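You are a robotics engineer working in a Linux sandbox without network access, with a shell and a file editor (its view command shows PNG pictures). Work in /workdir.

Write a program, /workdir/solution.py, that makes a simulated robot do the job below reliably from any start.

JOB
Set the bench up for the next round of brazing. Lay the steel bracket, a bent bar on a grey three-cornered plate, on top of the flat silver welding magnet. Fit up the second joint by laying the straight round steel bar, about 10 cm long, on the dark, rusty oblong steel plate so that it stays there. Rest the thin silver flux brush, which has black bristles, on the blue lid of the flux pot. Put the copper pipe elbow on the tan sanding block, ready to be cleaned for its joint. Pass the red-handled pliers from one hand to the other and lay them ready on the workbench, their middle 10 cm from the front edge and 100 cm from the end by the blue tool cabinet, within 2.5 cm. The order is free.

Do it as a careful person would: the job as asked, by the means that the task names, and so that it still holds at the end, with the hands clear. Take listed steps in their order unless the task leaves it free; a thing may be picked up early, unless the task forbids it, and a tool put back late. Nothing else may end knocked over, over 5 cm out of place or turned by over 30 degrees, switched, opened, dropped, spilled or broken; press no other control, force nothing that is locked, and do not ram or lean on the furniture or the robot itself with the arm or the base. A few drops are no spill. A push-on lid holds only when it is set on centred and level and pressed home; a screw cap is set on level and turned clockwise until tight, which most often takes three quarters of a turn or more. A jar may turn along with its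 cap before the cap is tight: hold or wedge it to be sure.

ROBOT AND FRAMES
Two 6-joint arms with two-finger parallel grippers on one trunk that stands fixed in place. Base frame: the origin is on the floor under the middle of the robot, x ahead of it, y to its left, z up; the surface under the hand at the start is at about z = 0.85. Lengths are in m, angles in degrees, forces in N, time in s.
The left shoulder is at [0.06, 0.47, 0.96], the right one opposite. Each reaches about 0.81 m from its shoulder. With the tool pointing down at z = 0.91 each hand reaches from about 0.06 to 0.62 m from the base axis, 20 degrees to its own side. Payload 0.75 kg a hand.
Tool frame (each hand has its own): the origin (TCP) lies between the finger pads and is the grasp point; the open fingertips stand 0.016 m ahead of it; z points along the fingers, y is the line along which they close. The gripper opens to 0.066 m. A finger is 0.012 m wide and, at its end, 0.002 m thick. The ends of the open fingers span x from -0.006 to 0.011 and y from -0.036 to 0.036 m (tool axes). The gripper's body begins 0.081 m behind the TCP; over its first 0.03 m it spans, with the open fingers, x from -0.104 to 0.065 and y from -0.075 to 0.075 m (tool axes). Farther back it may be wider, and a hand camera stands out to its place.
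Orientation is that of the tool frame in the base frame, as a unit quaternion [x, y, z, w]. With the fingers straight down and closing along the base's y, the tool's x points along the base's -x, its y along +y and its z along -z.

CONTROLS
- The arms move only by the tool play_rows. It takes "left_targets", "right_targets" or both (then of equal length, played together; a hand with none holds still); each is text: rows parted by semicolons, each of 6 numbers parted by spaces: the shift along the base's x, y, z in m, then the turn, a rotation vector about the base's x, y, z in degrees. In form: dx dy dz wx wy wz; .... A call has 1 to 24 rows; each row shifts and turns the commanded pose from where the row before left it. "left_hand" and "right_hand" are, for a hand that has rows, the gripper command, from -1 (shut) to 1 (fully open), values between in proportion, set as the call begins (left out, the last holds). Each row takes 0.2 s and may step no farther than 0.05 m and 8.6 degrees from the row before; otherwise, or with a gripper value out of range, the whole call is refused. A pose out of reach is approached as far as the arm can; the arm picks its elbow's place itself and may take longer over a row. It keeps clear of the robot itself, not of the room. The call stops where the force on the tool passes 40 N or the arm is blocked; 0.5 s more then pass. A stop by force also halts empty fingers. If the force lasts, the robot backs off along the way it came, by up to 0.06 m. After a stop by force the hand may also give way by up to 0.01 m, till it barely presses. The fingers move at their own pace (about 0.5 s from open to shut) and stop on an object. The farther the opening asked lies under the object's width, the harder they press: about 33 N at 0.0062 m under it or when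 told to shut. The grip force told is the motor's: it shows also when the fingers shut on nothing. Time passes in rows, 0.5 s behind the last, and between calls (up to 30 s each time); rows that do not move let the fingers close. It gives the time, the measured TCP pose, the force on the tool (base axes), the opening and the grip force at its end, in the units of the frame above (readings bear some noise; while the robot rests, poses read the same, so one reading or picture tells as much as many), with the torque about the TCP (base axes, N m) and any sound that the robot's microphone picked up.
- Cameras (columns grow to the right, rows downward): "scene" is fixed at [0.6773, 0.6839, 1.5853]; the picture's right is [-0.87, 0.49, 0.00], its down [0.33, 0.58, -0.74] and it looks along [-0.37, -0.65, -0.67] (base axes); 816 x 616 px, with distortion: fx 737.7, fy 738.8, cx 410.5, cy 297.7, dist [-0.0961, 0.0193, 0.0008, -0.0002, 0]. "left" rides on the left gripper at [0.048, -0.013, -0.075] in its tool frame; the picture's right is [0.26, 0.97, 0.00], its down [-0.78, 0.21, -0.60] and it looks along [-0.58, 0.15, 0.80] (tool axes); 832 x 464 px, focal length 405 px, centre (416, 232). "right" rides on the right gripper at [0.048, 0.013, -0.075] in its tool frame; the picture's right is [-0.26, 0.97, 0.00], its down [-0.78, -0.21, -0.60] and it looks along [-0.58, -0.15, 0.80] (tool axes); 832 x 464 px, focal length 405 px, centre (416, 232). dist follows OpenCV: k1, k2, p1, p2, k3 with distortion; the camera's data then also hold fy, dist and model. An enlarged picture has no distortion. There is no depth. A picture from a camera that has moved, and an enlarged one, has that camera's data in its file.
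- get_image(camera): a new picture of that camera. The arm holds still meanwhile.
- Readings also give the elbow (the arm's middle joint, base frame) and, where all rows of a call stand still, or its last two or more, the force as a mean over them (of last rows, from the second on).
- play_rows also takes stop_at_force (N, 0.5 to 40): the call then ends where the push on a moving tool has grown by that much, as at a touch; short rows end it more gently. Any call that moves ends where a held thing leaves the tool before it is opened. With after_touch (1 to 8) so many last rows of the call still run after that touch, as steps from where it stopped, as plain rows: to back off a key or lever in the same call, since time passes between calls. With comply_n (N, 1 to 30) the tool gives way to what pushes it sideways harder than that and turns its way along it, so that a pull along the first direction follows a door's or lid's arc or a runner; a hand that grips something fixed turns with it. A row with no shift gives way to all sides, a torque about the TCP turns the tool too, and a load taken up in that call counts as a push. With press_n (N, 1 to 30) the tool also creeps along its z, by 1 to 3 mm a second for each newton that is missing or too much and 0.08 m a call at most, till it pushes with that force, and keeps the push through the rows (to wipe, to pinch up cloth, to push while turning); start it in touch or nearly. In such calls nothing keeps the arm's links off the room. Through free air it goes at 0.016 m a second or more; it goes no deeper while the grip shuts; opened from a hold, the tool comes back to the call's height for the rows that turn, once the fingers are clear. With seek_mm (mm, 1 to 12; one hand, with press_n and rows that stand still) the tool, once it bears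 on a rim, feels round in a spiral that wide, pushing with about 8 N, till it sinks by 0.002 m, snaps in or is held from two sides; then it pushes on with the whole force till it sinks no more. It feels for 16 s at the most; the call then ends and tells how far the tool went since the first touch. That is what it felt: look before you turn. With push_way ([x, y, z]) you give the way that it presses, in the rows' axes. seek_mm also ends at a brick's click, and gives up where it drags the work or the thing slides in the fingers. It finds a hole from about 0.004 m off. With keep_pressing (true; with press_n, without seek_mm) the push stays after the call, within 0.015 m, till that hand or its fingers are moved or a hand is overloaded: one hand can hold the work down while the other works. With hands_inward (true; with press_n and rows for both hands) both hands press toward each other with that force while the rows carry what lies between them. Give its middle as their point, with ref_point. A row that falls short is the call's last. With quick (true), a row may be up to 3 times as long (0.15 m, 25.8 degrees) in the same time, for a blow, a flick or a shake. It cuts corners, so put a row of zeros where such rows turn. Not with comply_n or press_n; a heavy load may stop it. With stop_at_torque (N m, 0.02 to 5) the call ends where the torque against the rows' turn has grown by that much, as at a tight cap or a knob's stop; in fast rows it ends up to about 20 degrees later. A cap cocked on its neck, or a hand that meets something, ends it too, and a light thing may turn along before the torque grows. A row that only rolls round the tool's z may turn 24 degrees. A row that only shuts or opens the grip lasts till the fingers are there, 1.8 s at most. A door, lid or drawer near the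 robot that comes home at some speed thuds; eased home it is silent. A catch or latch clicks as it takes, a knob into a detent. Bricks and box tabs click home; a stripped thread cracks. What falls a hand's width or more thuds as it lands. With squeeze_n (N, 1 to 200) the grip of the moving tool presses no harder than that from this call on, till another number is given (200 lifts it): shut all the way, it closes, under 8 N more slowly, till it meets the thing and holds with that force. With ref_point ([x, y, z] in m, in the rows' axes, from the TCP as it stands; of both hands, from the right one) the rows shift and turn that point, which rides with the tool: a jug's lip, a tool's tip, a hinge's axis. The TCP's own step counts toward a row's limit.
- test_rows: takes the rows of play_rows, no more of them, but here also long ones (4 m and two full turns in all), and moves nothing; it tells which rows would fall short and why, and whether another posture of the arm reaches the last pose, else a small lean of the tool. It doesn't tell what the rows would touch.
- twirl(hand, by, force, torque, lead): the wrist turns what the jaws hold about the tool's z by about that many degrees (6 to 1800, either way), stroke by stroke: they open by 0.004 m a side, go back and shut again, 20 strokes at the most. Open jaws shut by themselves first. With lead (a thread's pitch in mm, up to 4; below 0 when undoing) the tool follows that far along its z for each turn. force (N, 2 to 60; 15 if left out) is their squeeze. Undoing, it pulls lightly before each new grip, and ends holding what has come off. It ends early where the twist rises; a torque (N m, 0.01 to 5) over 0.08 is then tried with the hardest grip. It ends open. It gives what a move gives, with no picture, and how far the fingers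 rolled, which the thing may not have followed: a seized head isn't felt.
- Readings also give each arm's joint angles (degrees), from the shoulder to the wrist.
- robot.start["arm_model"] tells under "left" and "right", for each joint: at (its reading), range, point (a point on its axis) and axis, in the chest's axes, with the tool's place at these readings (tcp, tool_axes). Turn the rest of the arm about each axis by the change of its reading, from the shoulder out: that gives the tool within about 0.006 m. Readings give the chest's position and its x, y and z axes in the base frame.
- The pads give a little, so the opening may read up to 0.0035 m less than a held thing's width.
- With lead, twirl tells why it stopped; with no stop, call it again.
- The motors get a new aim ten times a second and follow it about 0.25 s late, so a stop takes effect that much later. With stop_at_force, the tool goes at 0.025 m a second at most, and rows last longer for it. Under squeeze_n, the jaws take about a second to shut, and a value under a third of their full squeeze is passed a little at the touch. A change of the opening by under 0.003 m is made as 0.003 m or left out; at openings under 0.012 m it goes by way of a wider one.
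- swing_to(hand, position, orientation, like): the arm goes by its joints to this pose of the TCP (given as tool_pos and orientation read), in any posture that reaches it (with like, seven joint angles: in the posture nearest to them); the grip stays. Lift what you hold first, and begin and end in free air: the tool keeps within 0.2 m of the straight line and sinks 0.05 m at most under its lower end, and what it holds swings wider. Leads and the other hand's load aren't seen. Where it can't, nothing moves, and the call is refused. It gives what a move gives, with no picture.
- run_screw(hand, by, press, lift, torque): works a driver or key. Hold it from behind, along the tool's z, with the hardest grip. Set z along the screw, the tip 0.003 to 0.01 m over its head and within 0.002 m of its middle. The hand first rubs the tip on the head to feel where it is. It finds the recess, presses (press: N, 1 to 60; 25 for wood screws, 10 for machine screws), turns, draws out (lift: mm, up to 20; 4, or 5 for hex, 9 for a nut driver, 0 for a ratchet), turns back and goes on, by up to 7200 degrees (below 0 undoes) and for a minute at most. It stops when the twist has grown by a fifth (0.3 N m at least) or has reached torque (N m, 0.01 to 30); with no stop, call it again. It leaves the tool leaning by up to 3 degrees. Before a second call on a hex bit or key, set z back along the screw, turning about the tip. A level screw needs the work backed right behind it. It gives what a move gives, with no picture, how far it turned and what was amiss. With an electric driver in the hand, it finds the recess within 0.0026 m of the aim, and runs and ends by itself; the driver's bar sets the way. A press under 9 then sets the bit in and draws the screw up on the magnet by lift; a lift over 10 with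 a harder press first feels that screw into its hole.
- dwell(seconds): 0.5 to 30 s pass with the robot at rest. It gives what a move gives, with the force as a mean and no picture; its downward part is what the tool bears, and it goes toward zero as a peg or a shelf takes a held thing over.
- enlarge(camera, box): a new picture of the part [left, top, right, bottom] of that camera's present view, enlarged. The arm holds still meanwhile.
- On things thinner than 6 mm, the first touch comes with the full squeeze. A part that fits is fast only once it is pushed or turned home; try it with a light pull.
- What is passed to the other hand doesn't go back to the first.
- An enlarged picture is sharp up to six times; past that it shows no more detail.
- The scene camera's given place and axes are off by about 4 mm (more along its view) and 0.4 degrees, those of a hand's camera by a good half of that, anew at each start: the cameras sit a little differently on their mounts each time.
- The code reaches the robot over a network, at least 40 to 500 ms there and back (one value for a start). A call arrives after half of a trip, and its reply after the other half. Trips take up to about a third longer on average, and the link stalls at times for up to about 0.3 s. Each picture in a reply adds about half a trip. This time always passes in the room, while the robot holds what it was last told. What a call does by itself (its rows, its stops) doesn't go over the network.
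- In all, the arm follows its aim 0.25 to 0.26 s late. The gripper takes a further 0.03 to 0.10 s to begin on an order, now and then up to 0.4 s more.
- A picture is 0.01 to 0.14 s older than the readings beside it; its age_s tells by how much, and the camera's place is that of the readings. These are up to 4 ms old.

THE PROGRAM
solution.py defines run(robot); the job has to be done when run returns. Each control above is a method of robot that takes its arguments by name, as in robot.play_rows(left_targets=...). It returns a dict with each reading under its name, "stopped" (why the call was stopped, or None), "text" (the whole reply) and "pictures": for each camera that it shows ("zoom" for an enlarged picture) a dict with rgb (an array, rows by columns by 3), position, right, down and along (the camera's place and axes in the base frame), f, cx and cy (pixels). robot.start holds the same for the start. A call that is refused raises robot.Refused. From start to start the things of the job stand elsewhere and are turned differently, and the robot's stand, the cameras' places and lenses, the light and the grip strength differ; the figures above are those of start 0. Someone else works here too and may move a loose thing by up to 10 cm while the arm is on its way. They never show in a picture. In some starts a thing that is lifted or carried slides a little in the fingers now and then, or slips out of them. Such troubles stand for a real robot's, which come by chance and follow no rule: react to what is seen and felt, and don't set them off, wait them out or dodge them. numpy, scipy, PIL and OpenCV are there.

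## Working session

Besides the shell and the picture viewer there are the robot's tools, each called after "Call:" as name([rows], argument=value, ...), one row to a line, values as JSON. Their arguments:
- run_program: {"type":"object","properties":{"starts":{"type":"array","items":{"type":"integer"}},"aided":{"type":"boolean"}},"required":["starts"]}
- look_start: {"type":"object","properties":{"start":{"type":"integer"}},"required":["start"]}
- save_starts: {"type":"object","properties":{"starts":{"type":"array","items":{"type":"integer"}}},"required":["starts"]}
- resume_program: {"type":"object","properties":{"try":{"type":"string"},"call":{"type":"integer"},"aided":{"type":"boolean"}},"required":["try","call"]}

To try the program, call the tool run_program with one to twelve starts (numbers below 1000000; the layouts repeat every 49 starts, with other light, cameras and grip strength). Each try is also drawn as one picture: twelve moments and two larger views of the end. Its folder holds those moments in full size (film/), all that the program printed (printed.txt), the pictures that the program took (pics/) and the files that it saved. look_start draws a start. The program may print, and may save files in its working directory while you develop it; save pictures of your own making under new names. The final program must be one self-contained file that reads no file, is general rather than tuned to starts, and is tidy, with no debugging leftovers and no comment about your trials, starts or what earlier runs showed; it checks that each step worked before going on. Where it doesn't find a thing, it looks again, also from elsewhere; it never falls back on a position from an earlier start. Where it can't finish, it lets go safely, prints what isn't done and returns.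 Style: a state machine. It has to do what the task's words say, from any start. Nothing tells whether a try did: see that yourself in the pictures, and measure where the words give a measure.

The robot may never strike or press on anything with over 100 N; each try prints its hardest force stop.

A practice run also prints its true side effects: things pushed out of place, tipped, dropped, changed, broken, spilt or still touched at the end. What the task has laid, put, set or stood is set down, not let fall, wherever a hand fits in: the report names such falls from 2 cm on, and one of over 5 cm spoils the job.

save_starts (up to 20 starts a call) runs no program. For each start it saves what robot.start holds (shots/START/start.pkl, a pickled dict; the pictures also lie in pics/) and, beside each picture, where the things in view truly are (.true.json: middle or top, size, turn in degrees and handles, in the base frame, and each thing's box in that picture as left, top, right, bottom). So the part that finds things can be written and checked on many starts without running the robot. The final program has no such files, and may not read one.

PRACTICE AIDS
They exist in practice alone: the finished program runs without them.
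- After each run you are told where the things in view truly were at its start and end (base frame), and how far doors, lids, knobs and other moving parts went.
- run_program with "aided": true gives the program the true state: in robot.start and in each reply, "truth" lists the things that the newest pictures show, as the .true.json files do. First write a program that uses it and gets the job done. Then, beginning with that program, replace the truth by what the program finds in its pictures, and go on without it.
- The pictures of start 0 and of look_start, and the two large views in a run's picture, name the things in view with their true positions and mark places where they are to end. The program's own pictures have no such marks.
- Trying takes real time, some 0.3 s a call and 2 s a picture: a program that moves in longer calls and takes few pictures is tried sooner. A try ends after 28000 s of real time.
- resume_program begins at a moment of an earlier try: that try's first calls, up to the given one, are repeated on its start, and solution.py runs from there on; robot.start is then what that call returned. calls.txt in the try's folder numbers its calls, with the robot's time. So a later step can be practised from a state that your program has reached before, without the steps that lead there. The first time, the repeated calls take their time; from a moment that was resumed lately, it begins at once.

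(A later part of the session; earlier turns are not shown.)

```bash
cd /workdir && cat src/p4_job.py; cat src/dev.py; cat build.sh; cat tools/ed.py
```

```text
# ---------------------------------------------------------------------------------------------
# Looking.

class Eyes:
    """Takes pictures, gives them their poses on the map and finds the things in them."""

    CLEAR = 0.5     # the least clearness of a thing that counts as seen

    def __init__(self, robot, arms, calibration, things):
        self.robot, self.arms, self.calibration, self.things = robot, arms, calibration, things
        self.wide = View.of(robot.start["pictures"]["scene"], 0.6)
        self.top = self.grain = None

    def scene(self, box=None):
        """The fixed camera's view, or an enlarged part of it, without the arms."""
        if box is None:
            view = View.of(self.robot.get_image(camera="scene")["pictures"]["scene"], 0.6)
        else:
            view = View.of(self.robot.enlarge(camera="scene", box=[int(side) for side in box])["pictures"]["zoom"], 1.0)
        view = view.without([solid for arm in self.arms for solid in arm.solids()], round(view.lens[0] / 100))
        if self.top:
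            view.match_exposure(self.top)
        return view

    def close_up(self, point):
        """A list with the fixed camera's enlarged view of a point, if it has one."""
        size, centre = np.array(self.wide.seen.shape[::-1]), self.wide.project(point)
        if (centre < 0).any() or (centre > size).any():
            return []
        corner = np.clip(centre - size / 6, 0, size * 2 / 3)
        return [self.scene(np.r_[corner, corner + size / 3])]

    def from_above(self, area):
        """The bench as seen from above, put together from enlarged views within an area."""
        top = self.scene().from_above(MAP_AREA, MM)
        spots = np.array([(x, y, BENCH_Z) for x in np.linspace(*area[:2], 20) for y in np.linspace(*area[2:], 30)])
        size, pixels = np.array(self.wide.seen.shape[::-1]) // 3, self.wide.project(spots)
        for corner in np.array(list(itertools.product(range(3), repeat=2))) * size:
            if ((pixels > corner) & (pixels < corner + size)).all(1).sum() > 5:
                tile = self.scene(np.r_[corner, corner + size])
                if tile.match_exposure(top):
                    top.paste(tile)
        return top

    def hand(self, arm):
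        """A hand camera's view. Matching it to the map also teaches the calibration."""
        view = View.of(self.robot.get_image(camera=arm.side)["pictures"][arm.side], 1.0)
        given, posture = view.pose, arm.posture
        view = view.at(arm.pose @ np.linalg.inv(posture.pose) @ given).without(arm.solids(True), 10)
        view = view.at(nudged(given, self.calibration.error(arm, posture, True), posture.pose[:3, 3]))
        view = view.without([solid for other in self.arms if other is not arm for solid in other.solids()], 8)
        fix = self.grain.register(self.others_out(view, (), 4), arm.pose[:3, 3], self.calibration.doubt(arm, posture))
        if fix and self.calibration.learn(arm, given, fix):
            view = view.at(fix.view.pose)
        view.match_exposure(self.top)
        return view

    def others_out(self, view, kept, margin=1):
        return view.without([solid for shape, pose in self.things.items() if shape not in kept
                             for solid in shape.solids(pose)], margin)

    def seen(self, sighting):
        return sighting is not None and sighting.clearness > self.CLEAR and sighting.share > 0.3

    def find(self, shape, views, area=WORK_AREA):
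        """Looks for a thing on the bench and on its support, and notes where it is."""
        sightings, support = [], SUPPORTS.get(shape)
        if shape in self.things:
            sightings.append(self.look_again(shape, views))
        sightings.append(shape.search([self.others_out(view, (shape,)) for view in views], area))
        if support in self.things:
            under = self.things[support]
            sightings.append(shape.search([self.others_out(view, (shape, support)) for view in views],
                                          around(under[:3, 3], support.radius), under[2, 3] + support.top, 3))
            if sightings[-1] and support.beside(under, sightings[-1].pose[None, :3, 3])[0] > 5 * MM:
                sightings.pop()
        sightings = [sighting for sighting in sightings if self.seen(sighting)]
        if sightings:
            self.things[shape] = max(sightings, key=lambda sighting: sighting.merit).pose
        return bool(sightings)

    def find_all(self, top, views):
        """Finds everything anew: on the map, and what does not show well there in the other views."""
        self.things.clear()
        for shape in SEARCH_ORDER:
            choices = [[top] + views] * (shape in OBSTACLES) + [[top]] + [[view] for view in views]
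            any(self.find(shape, choice, MAP_AREA if shape in OBSTACLES else WORK_AREA) for choice in choices)

    def look_again(self, shape, views):
        """A sighting near where a thing is known to be, else how little of it shows just there."""
        pose = self.things[shape]
        kept = (shape, SUPPORTS.get(shape)) if pose[2, 3] > BENCH_Z + MM else (shape,)
        views = [self.others_out(view, kept) for view in views]
        sighting = shape.fit(views, pose, 6 * MM)
        return sighting if self.seen(sighting) else Sighting(pose, *np.ravel(shape.rate(views, pose[None])))

    def in_hand(self, grasp, views):
        """The pose of a held thing, which may have slid along its length and swung about the pads."""
        pose = grasp.load_pose()
        swing = pose[:3, 1] / grasp.shape.radius
        twists = np.array([np.r_[pose[:3, 0], 0, 0, 0], np.r_[np.cross(pose[:3, :3] @ grasp.pad, swing), swing]])
        sighting = grasp.shape.fit(views, pose, 24 * MM, twists)
        return sighting.pose if self.seen(sighting) else pose

    def follow(self, shape, views, thorough):
        """Brings a thing's pose up to date, unless it is hidden. Gives how far it has moved."""
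        known, sighting = self.things[shape], self.look_again(shape, views)
        if self.seen(sighting) and not thorough:
            self.things[shape] = sighting.pose
        elif sighting.share > 0.3 and not self.find(shape, views, around(known[:3, 3], 0.15)):
            del self.things[shape]
            raise Mishap(f"the {shape.name} is not where it was")
        turn = wrap(yaw_of(self.things[shape]) - yaw_of(known), shape.period)
        self.things[shape] = lying(*self.things[shape][:3, 3], yaw_of(known) + turn)
        return np.linalg.norm(self.things[shape][:3, 3] - known[:3, 3]) + abs(np.radians(turn)) * shape.radius


# ---------------------------------------------------------------------------------------------
# The job. Each state does one step and gives the state that follows.

class Job:
    TRIES = 12              # for each thing
    MISHAPS = 30            # in all

    def __init__(self, robot):
        self.robot = robot
        self.calibration = Calibration(np.array(robot.start["pictures"]["scene"]["position"]))
        readings = dict(robot.start)
        self.arms = [Arm(robot, side, readings, self.calibration) for side in ("left", "right")]
        self.planner = Planner(self.arms)
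        self.things = self.planner.things
        self.eyes = Eyes(robot, self.arms, self.calibration, self.things)
        self.plan = None
        self.load = None        # the grasp by which a thing is held
        self.refuge = None      # a pose in which that thing can be put back
        self.holders = {shape: [] for shape in SUPPORTS}        # the arms that have held each thing, in turn
        self.parked = set()
        self.tries = dict.fromkeys(SUPPORTS, 0)
        self.searches = self.mishaps = 0

    def run(self):
        state = self.map_bench
        while state:
            try:
                state = state()
            except (Mishap, self.robot.Refused) as mishap:
                print(f"{state.__name__}: {mishap}")
                self.mishaps += 1
                state = self.recover if self.mishaps < self.MISHAPS else self.finish

    # Moves that the states share.

    def travel(self, arm, goal):
        load = self.load if self.load and self.load.arm is arm else None
        self.parked.discard(arm)
        if arm.pose[2, 3] > CRUISE + 0.04:
            arm.anchor()
        for corner in self.planner.route(arm, goal, load):
            arm.move(corner, Arm.CAREFUL if load else Arm.BRISK, 8 * MM)
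        if load and not self.holds(load):
            raise Mishap(f"the {load.shape.name} has slipped")

    def park(self, *arms):
        for arm in arms:
            if arm not in self.parked:
                self.travel(arm, frame(arm.shoulder + (0.06, -0.21 * arm.sign, 0.09), tool_axes(-65 * arm.sign, 0)))
                self.parked.add(arm)

    def look_at(self, arm, point, like):
        """Takes a hand to where it sees a point well, and gives its view."""
        pose = self.planner.viewpoint(arm, point, like)
        if pose is None:
            raise Mishap(f"the {arm.side} hand has no place to look from")
        self.travel(arm, pose)
        return self.eyes.hand(arm)

    def look_over(self, arm, x, y, yaw):
        self.travel(arm, frame((x, y, BENCH_Z + 0.21), tool_axes(yaw, 0)))
        return self.eyes.hand(arm)

    def take(self, grasp):
        """Shuts the hand, and checks that it has got the thing."""
        grasp.arm.set_opening(0)
        if not self.holds(grasp):
            raise Mishap(f"the {grasp.arm.side} hand closed to {grasp.arm.width / MM:.0f} mm, "
                         f"not on the {grasp.shape.name}")
        if grasp.arm not in self.holders[grasp.shape]:
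            self.holders[grasp.shape].append(grasp.arm)

    def let_go(self, place):
        """Opens the hand where the load has touched down, and lifts it clear."""
        grasp = self.load
        grasp.arm.ease_off()
        self.load, self.things[grasp.shape] = None, place
        grasp.arm.set_opening(grasp.opening + 6 * MM)
        grasp.arm.move(shifted(grasp.arm.pose, 45 * MM * UP), Arm.GENTLE)

    def put_back(self):
        """Lays the load down at its refuge."""
        grasp = self.load
        self.things.pop(grasp.shape, None)
        self.park(*(arm for arm in self.arms if arm is not grasp.arm))
        self.travel(grasp.arm, grasp.over(self.refuge))
        grasp.arm.touch_down(self.refuge @ grasp.hold)
        self.let_go(self.refuge)

    @staticmethod
    def holds(grasp):
        return abs(grasp.arm.width - grasp.grip.width * MM) < min(5, 0.6 * grasp.grip.width) * MM

    def miss(self, shape):
        """How far a thing is from lying as it should; up to 0 is good."""
        if shape not in self.things or self.planner.target(shape) is None:
            return np.inf
        middle, support = self.planner.middle(shape), SUPPORTS[shape]
        if support is None:
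            return np.linalg.norm(middle - self.planner.goal) - 9 * MM if len(self.holders[shape]) > 1 else np.inf
        if middle[2] < BENCH_Z + support.top / 2:
            return np.inf
        return support.beside(self.things[support], middle[None])[0] + 14 * MM

    def plan_for(self, shape):
        """The best plan in which the thing does not go back to a hand that has given it up."""
        planner, holders = self.planner, self.holders[shape]
        passing = shape is PLIERS and len(holders) < 2
        arms = (holders if passing else holders[1:]) or self.arms
        if passing:
            arms = [arm for arm in arms if np.linalg.norm(planner.middle(shape) - arm.shoulder) < 0.78]
            plans = [planner.plan_passing(shape, arm, self.things[shape]) for arm in arms]
        else:
            plans = [planner.plan(shape, arms, planner.places(shape))]
        if not any(plan and plan.cost < 10 for plan in plans):
            if passing:
                for plan in filter(None, [planner.plan_passing(shape, arm) for arm in arms]):
                    plans.append(planner.plan_relay(shape, [plan.grasp.arm], [(plan.cost, plan.grasp)]))
            else:
                plans.append(planner.plan_relay(shape, arms, planner.onward(shape, arms)))
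        return min(filter(None, plans), key=lambda plan: plan.cost, default=None)

    # The states.

    def map_bench(self):
        """Maps the bench with the fixed camera, and has each hand look over its side."""
        self.park(*self.arms)
        top = self.eyes.top = self.eyes.from_above(MAP_AREA)
        self.planner.front = top.edge((0.12, 0.36, -0.35, 0.15), 0, -1)
        if not self.planner.front:
            raise Mishap("the front edge of the bench was not found")
        self.eyes.find_all(top, [])
        self.eyes.grain = Grain(self.eyes.others_out(top, (), 3))
        self.eyes.find_all(top, [self.look_over(arm, 0.30, 0.26 * arm.sign, yaw * arm.sign)
                                 for arm in self.arms for yaw in (0, 30)])
        return self.choose

    def survey(self):
        """With the arms out of the way, checks that everything is where it is thought to be."""
        self.park(*self.arms)
        wide, lost = self.eyes.scene(), []
        for shape in set(SUPPORTS) | set(filter(None, SUPPORTS.values())):
            sighting = self.eyes.look_again(shape, [wide]) if shape in self.things else None
            if sighting and sighting.share > 0.3 and sighting.clearness < Eyes.CLEAR + 0.05:
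                sighting = self.eyes.look_again(shape, self.eyes.close_up(self.planner.middle(shape)) or [wide])
            if not sighting or (sighting.share > 0.3 and not self.eyes.seen(sighting)):
                lost.append(shape)
            elif self.eyes.seen(sighting) and np.linalg.norm((sighting.pose - self.things[shape])[:3, 3]) > 5 * MM:
                self.things[shape] = sighting.pose
        if lost:
            top = self.eyes.from_above(WORK_AREA)
            for shape in lost:
                self.things.pop(shape, None)
            for shape in sorted(lost, key=SEARCH_ORDER.index):
                self.eyes.find(shape, [top])
        return self.choose

    def search(self):
        """Looks for missing things with the hands' cameras, from several places."""
        self.searches += 1
        for y, yaw, arm in itertools.product((0.25, 0.05, 0.40), (0, -50, 40), self.arms):
            missing = [shape for shape in SEARCH_ORDER if shape not in self.things and shape not in OBSTACLES]
            if missing:
                self.park(*(other for other in self.arms if other is not arm))
                view = self.look_over(arm, 0.27 + 0.08 * (self.searches % 2), y * arm.sign, yaw * arm.sign)
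                for shape in missing:
                    self.eyes.find(shape, [view])
        return self.choose

    def choose(self):
        """Takes the first open task that has a good plan, else the one with the best."""
        plans, missing = [], False
        for shape, support in SUPPORTS.items():
            if self.miss(shape) <= 0 or self.tries[shape] >= self.TRIES:
                continue
            if shape not in self.things or (support and support not in self.things):
                missing = True
                if not self.searches:
                    return self.search
            elif self.planner.target(shape) is None:
                return self.measure_bench
            else:
                plans += filter(None, [self.plan_for(shape)])
                if plans and plans[-1].cost < 7:
                    break
        if not plans:
            return self.search if missing and self.searches < 3 else self.finish
        self.plan = min(plans, key=lambda plan: plan.cost)
        self.tries[self.plan.grasp.shape] += 1
        return self.approach

    def measure_bench(self):
        """Finds the end of the bench with the left hand, and from it the place for the pliers."""
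        self.tries[PLIERS] += 1
        left, front = self.arms[0], self.planner.front
        self.park(self.arms[1])
        for y, yaw in ((0.02, -55), (0.22, -25), (0.36, 20)):
            self.look_over(left, front + 0.08, y, yaw)
        for y in np.arange(0.55, 0.90, 0.10):
            view = self.look_over(left, front + 0.05, y, 75)
            on_map, in_room = (nudged(left.reading, self.calibration.error(left, left.posture, True, mapped))
                               for mapped in (True, False))
            view = view.at(in_room @ np.linalg.inv(on_map) @ view.pose)
            end = view.edge((front + 0.01, front + 0.16, y - 0.08, y + 0.15), 1, 1)
            if end and not view.edge((front - 0.04, front + 0.04, end + 0.01, end + 0.13), 0, -1):
                break
        else:
            raise Mishap("the end of the bench was not found")
        y = self.calibration.on_map(np.array([front + FROM_FRONT, end - FROM_END, BENCH_Z]))[1]
        self.planner.goal = np.array([front + FROM_FRONT, y, BENCH_Z])
        return self.choose

    def approach(self):
        """Looks at the thing from above; the plan stands only if it has stayed where it was."""
        grasp = self.plan.grasp
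        self.park(*(arm for arm in self.arms if arm is not grasp.arm))
        grasp.arm.set_opening(WIDEST)
        view = self.look_at(grasp.arm, self.planner.middle(grasp.shape), self.things[grasp.shape] @ grasp.hold)
        return self.pick if self.eyes.follow(grasp.shape, [view], True) < 10 * MM else self.choose

    def pick(self):
        grasp = self.plan.grasp
        arm, shape = grasp.arm, grasp.shape
        arm.set_opening(grasp.opening)
        self.travel(arm, shifted(self.things[shape] @ grasp.hold, HOVER * UP))
        if self.eyes.follow(shape, [self.eyes.hand(arm)], False) > 12 * MM:
            return self.choose
        if arm.touch_down(self.things[shape] @ grasp.hold) > 8 * MM:
            raise Mishap(f"the fingers have met something over the {shape.name}")
        arm.relax()
        self.take(grasp)
        self.load, self.refuge = grasp, self.things.pop(shape)
        arm.move(grasp.over(self.refuge), Arm.GENTLE, 10 * MM)
        return self.hand_over if self.plan.taker else self.deliver

    def hand_over(self):
        """Holds the load out; the other hand sees how it hangs, and takes it."""
        giver, taker = self.load, self.plan.taker
        shape = giver.shape
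        self.travel(giver.arm, self.plan.meeting @ giver.hold)
        giver.arm.move(self.plan.meeting @ giver.hold, Arm.GENTLE, 3 * MM)
        self.things[shape] = giver.load_pose()
        taker.arm.set_opening(WIDEST)
        self.travel(taker.arm, backed(self.things[shape] @ taker.hold, 60 * MM))
        views = [self.eyes.hand(taker.arm), self.eyes.hand(giver.arm)] + self.eyes.close_up(self.planner.middle(shape))
        pose, hanging = giver.load_pose(), self.eyes.in_hand(giver, views)
        slide, _, sag = carry(np.linalg.inv(pose) @ hanging, taker.pad) - taker.pad
        if abs(slide) > 10 * MM or turn_between(pose, hanging) > 12:
            raise Mishap(f"the {shape.name} has shifted in the {giver.arm.side} hand")
        goal = pose @ shifted(taker.hold, (sag - 3 * MM) * UP)
        taker.arm.move(backed(goal, 30 * MM), Arm.GENTLE, 3 * MM)
        taker.arm.move(goal, Arm.GENTLE, 2.5 * MM)
        self.take(taker)
        giver.arm.set_opening(WIDEST)
        del self.things[shape]
        taker.hold = shifted(taker.hold, (-slide, 0, -3 * MM))
        self.load, self.refuge = taker, self.plan.place
        giver.arm.move(backed(giver.arm.pose, 60 * MM), Arm.GENTLE, 10 * MM)
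        self.park(giver.arm)
        return self.deliver

    def deliver(self):
        """Carries the load over its place, and plans anew if the support has moved."""
        grasp, support = self.load, SUPPORTS[self.load.shape]
        for _ in range(4):
            self.travel(grasp.arm, grasp.over(self.plan.place))
            views = [self.eyes.hand(grasp.arm)] + self.eyes.close_up(self.plan.place[:3, 3])
            if self.plan.place[2, 3] < BENCH_Z + MM or self.follow_support(support, views):
                return self.set_down
        raise Mishap(f"the {support.name} is not seen in one place")

    def follow_support(self, support, views):
        """Moves the planned place along with the support. Tells whether that has stayed."""
        before = self.planner.middle(support)
        held = self.load.shape.solids(self.load.load_pose())
        if self.eyes.follow(support, [view.without(held, 3) for view in views], True) < 10 * MM:
            self.plan.place = shifted(self.plan.place, self.planner.middle(support) - before)
            return True
        place, _ = self.planner.place_for(self.load, self.plan.place, self.planner.places(self.load.shape))
        if place is None:
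            raise Mishap(f"the {support.name} cannot be reached with this grasp")
        self.plan.place = place
        return False

    def set_down(self):
        if self.load.arm.touch_down(self.plan.place @ self.load.hold) > 12 * MM:
            raise Mishap(f"the {self.load.shape.name} has met something over its place")
        self.let_go(self.plan.place)
        return self.inspect

    def inspect(self):
        """Sees where the thing has come to lie."""
        grasp = self.plan.taker or self.plan.grasp
        middle = self.planner.middle(grasp.shape)
        grasp.arm.set_opening(WIDEST)
        views = [self.look_at(grasp.arm, middle, grasp.arm.pose)]
        self.park(grasp.arm)
        views += self.eyes.close_up(middle)
        if self.plan.place[2, 3] > BENCH_Z + MM:
            self.eyes.follow(SUPPORTS[grasp.shape], views, False)
        self.eyes.follow(grasp.shape, views, True)
        return self.survey

    def recover(self):
        """Puts back what is still held, and frees the hands."""
        for arm in self.arms:
            if arm not in self.parked and not (self.load and self.load.arm is arm):
                if arm.width < 55 * MM:
                    arm.set_opening(arm.width + 20 * MM)
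                arm.move(backed(arm.pose, 45 * MM), Arm.GENTLE)
        if self.load and self.load.arm.width < 2.5 * MM:
            self.load = None
            return self.recover
        if self.load:
            self.put_back()
        return self.survey if self.eyes.grain else self.map_bench

    def finish(self):
        """Leaves the hands empty and clear, and tells what is not done."""
        for _ in range(3):
            try:
                if self.load:
                    self.put_back()
                self.park(*self.arms)
            except (Mishap, self.robot.Refused) as mishap:
                print(f"finish: {mishap}")
        left = [shape.name for shape in SUPPORTS if self.miss(shape) > 0]
        print("Not done: " + ", ".join(left) if left else "The bench is set up.")


def run(robot):
    Job(robot).run()


# ---- dev hook ----
import pickle as _pickle, time as _time, os as _os, sys as _sys
_sys.path.insert(0, '/workdir/tools')
import devhook as _devhook
_plain_run = run
def run(robot):
    _devhook.run(globals(), _plain_run, robot)
#!/bin/sh
# build.sh [dev]: joins the parts into solution.py
cd /workdir; cat src/p1_vision.py src/p2_motion.py src/p3_plan.py src/p4_job.py > solution.py
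[ "$1" = dev ] && cat src/dev.py >> solution.py
cat src/p1_vision.py src/p2_motion.py src/p3_plan.py src/p4_job.py > tools/sol.py
python3 -c "import ast;ast.parse(open('/workdir/solution.py').read())"; wc -l solution.py
V,M,P,J=['/workdir/src/'+x for x in('p1_vision.py','p2_motion.py','p3_plan.py','p4_job.py')]
def sub(p,old,new):
    s=open(p).read(); assert s.count(old)>=1,(p,old); open(p,'w').write(s.replace(old,new))
def between(p,a,b,new):
    s=open(p).read(); i=s.index(a); j=s.index(b,i); open(p,'w').write(s[:i]+new+s[j:])
```

```bash
cd /workdir && sed -n 1,330p src/p1_vision.py
```

```text
"""Sets a brazing bench up with two arms.

The fixed camera gives a map of the bench as seen from above, in which the things are found by
their outlines and colours. The hand cameras are matched to the wood grain of that map, which
tells where the hands truly are. A state machine then surveys, plans, picks, passes, lays down
and checks each thing, and does again what has not worked.
"""
import itertools
from dataclasses import dataclass, field

import cv2
import numpy as np
from scipy.spatial import cKDTree
from scipy.spatial.transform import Rotation

MM = 0.001
BENCH_Z = 0.85
UP = np.array([0.0, 0.0, 1.0])
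STAR = np.array([(np.cos(angle), np.sin(angle), 0.0) for angle in np.radians(np.arange(0, 360, 45))])
MAP_AREA = (0.10, 1.00, -0.76, 1.00)        # x from, x to, y from, y to
WORK_AREA = (0.16, 0.82, -0.62, 0.56)


# ---------------------------------------------------------------------------------------------
# Geometry. A pose is a 4 x 4 matrix; a twist is a shift and a rotation vector in base axes.

def spin(axis, degrees):
    return Rotation.from_euler(axis, degrees, degrees=True).as_matrix()


def frame(position=(0.0, 0.0, 0.0), axes=np.eye(3)):
    pose = np.eye(4)
    pose[:3, :3], pose[:3, 3] = axes, position
    return pose


def lying(x, y, z, yaw):
    return frame((x, y, z), spin("z", yaw))


def yaw_of(pose):
    return np.degrees(np.arctan2(pose[1, 0], pose[0, 0]))


def wrap(degrees, period=360.0):
    return (degrees + period / 2) % period - period / 2


def unit(vectors):
    return vectors / np.maximum(np.linalg.norm(vectors, axis=-1, keepdims=True), 1e-9)


def carry(pose, points):
    return np.asarray(points) @ pose[:3, :3].T + pose[:3, 3]


def shifted(pose, shift):
    return frame(pose[:3, 3] + shift, pose[:3, :3])


def nudged(pose, twist, pivot=None):
    """The pose turned about the pivot (its own origin if none is given) and shifted."""
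    pivot = pose[:3, 3] if pivot is None else pivot
    turn = Rotation.from_rotvec(twist[3:]).as_matrix()
    return frame(pivot + turn @ (pose[:3, 3] - pivot) + twist[:3], turn @ pose[:3, :3])


def twist_between(start, end):
    turn = Rotation.from_matrix(end[:3, :3] @ start[:3, :3].T).as_rotvec()
    return np.r_[end[:3, 3] - start[:3, 3], turn]


def around(point, radius):
    return point[0] - radius, point[0] + radius, point[1] - radius, point[1] + radius


def ramp(value, zero, one):
    return np.clip((value - zero) / (one - zero), 0.0, 1.0)


# ---------------------------------------------------------------------------------------------
# Pictures. A tone is (lightness, redness, yellowness): log colours, less those of the bench.

def colour_match(tone, colour):
    """How well tones fit a named colour, from 0 to 1."""
    light, red, yellow = np.moveaxis(tone, -1, 0)
    warm = red + yellow
    if colour == "steel":
        return ramp(warm, -0.11, -0.22) * ramp(warm, -0.72, -0.60) * ramp(light, -0.95, -0.65)
    if colour == "dull":
        return ramp(warm, -0.12, -0.25) * ramp(warm, -0.76, -0.64) * ramp(light, 0.45, 0.15)
    if colour == "pale":
        return ramp(warm, -0.02, -0.12) * ramp(light, 0.10, 0.28)
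    if colour == "black":
        return ramp(light, -0.30, -0.55) * ramp(warm, 0.0, -0.12)
    if colour == "blue":
        return ramp(warm, -0.54, -0.66)
    if colour == "tan":
        return ramp(yellow, 0.07, 0.15) * ramp(red, 0.17, 0.08)
    if colour == "red":
        return ramp(red, 0.14, 0.28) * ramp(yellow, 0.17, 0.09)
    if colour == "copper":
        return np.maximum(ramp(warm, 0.08, 0.24) * ramp(red, -0.04, 0.08) * ramp(yellow, 0.02, 0.09),
                          0.7 * ramp(light, 0.35, 0.55) * ramp(warm, -0.3, -0.15))
    if colour == "orange":
        return ramp(red, 0.24, 0.38) * ramp(yellow, 0.06, 0.14)
    return (ramp(np.abs(light + 0.05), 0.60, 0.50) * ramp(np.abs(red - 0.02), 0.20, 0.16)
            * ramp(np.abs(yellow - 0.03), 0.13, 0.10))


class View:
    """A picture as tones, with the pixels that show the room and the camera's pose and lens."""

    def __init__(self, tone, seen, pose, lens, distortion=None):
        self.tone, self.seen, self.pose = tone, seen, pose
        self.lens, self.distortion = lens, distortion

    @classmethod
    def of(cls, picture, blur):
        logs = np.log(cv2.GaussianBlur(picture["rgb"].astype(np.float32), (0, 0), blur) + 4)
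        tone = np.dstack([logs[..., 1], logs[..., 0] - logs[..., 1], logs[..., 1] - logs[..., 2]])
        few = tone[::3, ::3].reshape(-1, 3)
        wood = ((few > (4.1, 0.09, 0.03)) & (few < (5.5, 0.38, 0.24))).all(1)
        tone -= np.median(few[wood], 0) if wood.mean() > 0.02 else np.float32([4.85, 0.25, 0.11])
        axes = np.array([picture["right"], picture["down"], picture["along"]]).T
        pose = frame(picture["position"], Rotation.from_matrix(axes).as_matrix())
        lens = picture["f"], picture.get("fy", picture["f"]), picture["cx"], picture["cy"]
        return cls(tone, np.ones(tone.shape[:2], np.float32), pose, lens, picture.get("dist"))

    @property
    def position(self):
        return self.pose[:3, 3]

    def at(self, pose):
        return View(self.tone, self.seen, pose, self.lens, self.distortion)

    def project(self, points):
        local = (points - self.position) @ self.pose[:3, :3]
        depth = np.maximum(local[..., 2], 1e-3)
        x, y = local[..., 0] / depth, local[..., 1] / depth
        if self.distortion is not None:
            k1, k2, p1, p2, k3 = self.distortion
            r2 = np.minimum(x * x + y * y, 1.5)
            gain = 1 + r2 * (k1 + r2 * (k2 + r2 * k3))
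            x, y = (x * gain + 2 * p1 * x * y + p2 * (r2 + 2 * x * x),
                    y * gain + 2 * p2 * x * y + p1 * (r2 + 2 * y * y))
        fx, fy, cx, cy = self.lens
        return np.stack([fx * x + cx, fy * y + cy], -1).clip(-9999, 9999)

    def spot(self, pixels, z=BENCH_Z):
        """Where the rays through these pixels meet a level plane."""
        fx, fy, cx, cy = self.lens
        slopes = (np.asarray(pixels, float) - (cx, cy)) / (fx, fy)
        rays = np.concatenate([slopes, np.ones_like(slopes[..., :1])], -1) @ self.pose[:3, :3].T
        return self.position + rays * (z - self.position[2]) / np.minimum(rays[..., 2:], -0.05)

    def sample(self, points):
        """The tones at a two-dimensional array of points, and whether they are seen."""
        pixels = self.project(points).astype(np.float32) - 0.5
        tone = cv2.remap(self.tone, pixels, None, cv2.INTER_LINEAR)
        return tone, cv2.remap(self.seen, pixels, None, cv2.INTER_LINEAR) > 0.99

    def points(self, z=BENCH_Z):
        rows, columns = np.indices(self.seen.shape) + 0.5
        return self.spot(np.dstack([columns, rows]), z)

    def from_above(self, area, step, z=BENCH_Z):
        """The picture of a camera in the same place that looks straight down; rows run along x."""
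        x, y, height = self.position - (area[0], area[2], z)
        size = round((area[1] - area[0]) / step), round((area[3] - area[2]) / step)
        pose = frame(self.position, [[0, 1, 0], [1, 0, 0], [0, 0, -1]])
        top = View(None, np.zeros(size), pose, (height / step, height / step, y / step, x / step))
        points = top.points(z)
        top.tone, seen = self.sample(points)
        steep = height > 0.3 * np.linalg.norm(points - self.position, axis=-1)
        top.seen = (seen & steep).astype(np.float32)
        return top

    def without(self, solids, margin):
        """The view with the outlines of these convex sets of points struck out."""
        hidden = np.zeros(self.seen.shape, np.uint8)
        for points in solids:
            ahead = (points - self.position) @ self.pose[:3, 2] > 0.004
            if ahead.sum() > 2:
                outline = cv2.convexHull(self.project(points[ahead]).round().astype(np.int32))
                cv2.fillConvexPoly(hidden, outline, 1)
        hidden = cv2.dilate(hidden, np.ones((2 * margin + 1,) * 2, np.uint8))
        return View(self.tone, self.seen * (hidden == 0), self.pose, self.lens, self.distortion)

    def wood(self):
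        return (colour_match(self.tone, "wood") > 0.5) & (self.seen > 0)

    def match_exposure(self, other):
        """Shifts the tones so that the bare bench looks as in the other view. Tells whether it could."""
        rows, columns = np.indices(self.seen.shape)[:, ::6, ::6] + 0.5
        tone, seen = other.sample(self.spot(np.dstack([columns, rows])))
        both = seen & self.wood()[::6, ::6] & (colour_match(tone, "wood") > 0.5)
        if both.sum() > 300:
            self.tone = self.tone + np.median((tone - self.tone[::6, ::6])[both], 0)
        return both.sum() > 300

    def paste(self, other):
        """Takes over what another picture from the same place shows."""
        tone, seen = other.sample(self.points())
        self.tone[seen], self.seen[seen] = tone[seen], 1.0

    def edge(self, area, axis, outward):
        """Where the wood first ends in a long straight line on the way along x (0) or y (1), or None."""
        top = self.from_above(area, MM)
        glow, wood, seen = (np.moveaxis(np.float32(image), axis, 1)[:, ::outward].copy()
                            for image in (top.tone @ (1, 3, 0), top.wood(), top.seen))
        offsets = np.arange(-12, 13)[None]
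        within, beyond = (offsets < 0) & (offsets > -5), offsets > 1
        drop = (cv2.filter2D(glow, -1, within / 4) - cv2.dilate(glow, np.uint8(beyond))).clip(0, 2)
        known = cv2.erode(seen, np.uint8(offsets > -5), borderValue=0)
        votes = known * cv2.filter2D(wood, -1, within / 4) * (ramp(drop, 0.05, 0.3) + drop / 20)
        shares = []
        for slope in np.radians(np.arange(-4, 4.1, 0.5)):
            shear = np.float32([[1, slope, -slope * len(seen) / 2], [0, 1, 0]])
            total, count = (cv2.warpAffine(image, shear, seen.shape[::-1]).sum(0) for image in (votes, known))
            shares.append(total / np.maximum(count, 110))
        shares = np.max(shares, 0)
        if shares.max() <= 0.7:
            return None
        first = np.argmax(shares > max(0.7, shares.max() - 0.2))
        return area[2 * axis + (outward < 0)] + outward * (first + shares[first:first + 9].argmax()) * MM


@dataclass
class Fix:
    """A view at its true pose, how much of it agrees with the map, and the pose's covariance."""
    view: View
    area: float
    share: float
    spread: np.ndarray


class Grain:
    """The bench's wood grain, against which a hand camera finds its own pose."""

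    STEPS = (2 * MM, 1 * MM)
    CELL = 16 * MM

    def __init__(self, top):
        self.levels = []
        for step in self.STEPS:
            pattern, known = self.pattern(top.from_above(MAP_AREA, step))
            slopes = [cv2.Sobel(pattern, -1, a, b, scale=1 / (8 * step)) for a, b in ((0, 1), (1, 0))]
            self.levels.append((pattern, slopes, known.astype(np.float32)))

    @staticmethod
    def pattern(top):
        """The fine structure of lightness and redness, of even strength, and where it is known."""
        known = cv2.erode(top.wood().astype(np.uint8), np.ones((3, 3), np.uint8)) > 0
        weight = known.astype(np.float32)[..., None]

        def smooth(image, sigma):
            total = cv2.GaussianBlur(weight, (0, 0), sigma)[..., None]
            return cv2.GaussianBlur(image * weight, (0, 0), sigma) / (total + 1e-3)

        detail = (smooth(top.tone[..., :2], 1.0) - smooth(top.tone[..., :2], 5.5)) * weight
        usual = np.sqrt((detail ** 2).sum((0, 1)) / max(known.sum(), 1))
        strength = np.sqrt(smooth(detail ** 2, 9.0)) + 0.5 * usual + 1e-6
        return np.clip(detail / strength, -2, 2).astype(np.float32), known

    @staticmethod
    def area_seen(view):
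        height = view.position[2] - BENCH_Z
        middle = view.spot((view.lens[2], 0.5 * view.lens[3])) - view.position
        middle *= min(1.0, 1.2 * height / np.hypot(*middle[:2]))
        return around(view.position + middle, np.clip(1.1 * height, 0.10, 0.20))

    def slide(self, view):
        """The level shift that fits the view best to the map, and how well it does."""
        step, reach = self.STEPS[0], 18
        area = self.area_seen(view)
        pattern, _ = self.pattern(view.from_above(area, step))
        origin = np.float32([[1, 0, reach - (area[2] - MAP_AREA[2]) / step],
                             [0, 1, reach - (area[0] - MAP_AREA[0]) / step]])
        size = pattern.shape[1] + 2 * reach, pattern.shape[0] + 2 * reach
        fit = cv2.matchTemplate(cv2.warpAffine(self.levels[0][0], origin, size), pattern, cv2.TM_CCORR)
        row, column = np.unravel_index(fit.argmax(), fit.shape)
        return fit.max() / ((pattern ** 2).sum() + 500), np.array([row - reach, column - reach, 0]) * step

    def refine(self, view, level):
        """Gauss-Newton on the camera's pose."""
        step = self.STEPS[level]
        known_pattern, slopes, known = self.levels[level]
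        top = view.from_above(self.area_seen(view), step)
        pattern, shown = self.pattern(top)
        shown &= np.indices(shown.shape).sum(0) % 2 == 0
        thinning = shown.sum() // 15000 + 1
        points, pattern = top.points()[shown][::thinning], pattern[shown][::thinning]
        if len(points) < 300:
            return Fix(view, 0.0, 0.0, None)
        cells = np.unique((points[:, :2] // self.CELL) @ (1000, 1), return_inverse=True)[1]
        sights, pose = (points - view.position) @ view.pose[:3, :3], view.pose
        for _ in range(12):
            rays = sights @ pose[:3, :3].T
            rays *= (BENCH_Z - pose[2, 3]) / np.minimum(rays[:, 2:], -1e-3)
            pixels = ((pose[:2, 3] + rays[:, :2] - MAP_AREA[::2]) / step - 0.5)[None, :, ::-1]
            there, along_x, along_y, valid = (
                cv2.remap(image, pixels.astype(np.float32), None, cv2.INTER_LINEAR)[0]
                for image in (known_pattern, *slopes, known))
            valid = valid > 0.99
            cross, own, other = (np.bincount(cells, (a * b).sum(1) * valid)
                                 for a, b in ((pattern, there), (pattern, pattern), (there, there)))
            agreement = (cross / np.sqrt(own * other + 25))[cells]
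            weight = valid * (0.05 + ramp(agreement, 0.2, 0.6))
            along_z = -(along_x * rays[:, :1] + along_y * rays[:, 1:2]) / rays[:, 2:]
            slope = np.stack([along_x, along_y, along_z], -1)
            jacobian = np.concatenate([slope, np.cross(rays[:, None], slope)], -1).reshape(-1, 6)
            weighted = jacobian.T * np.repeat(weight, 2)
            firmness = weighted @ jacobian + np.diag([1e6] * 3 + [4e4] * 3)
            twist = np.linalg.solve(firmness, weighted @ (pattern - there).ravel())
            pose = nudged(pose, 1.4 * twist)
            if np.abs(twist[:3]).max() < 0.03 * step:
                break
        good = (valid & (agreement > 0.6)).sum()
        return Fix(view.at(pose), good * 2 * thinning * step ** 2, good / max(valid.sum(), 1),
                   100 * np.linalg.inv(firmness))

    def register(self, view, pivot, doubt):
        """A fix for the view, or None. It may be turned by `doubt` degrees about the pivot."""
        count = int(np.clip(np.ceil(doubt / 2.5), 1, 3))
        tilts = 2.5 * np.arange(-count, count + 1)
        for turns in ([(0, 0, 0)], itertools.product(tilts, tilts, 1.6 * tilts[count - 1:count + 2])):
            guesses = [view.at(nudged(view.pose, np.r_[0, 0, 0, np.radians(turn)], pivot)) for turn in turns]
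            fits = [self.slide(guess) for guess in guesses]
            best = int(np.argmax([fit[0] for fit in fits]))
```

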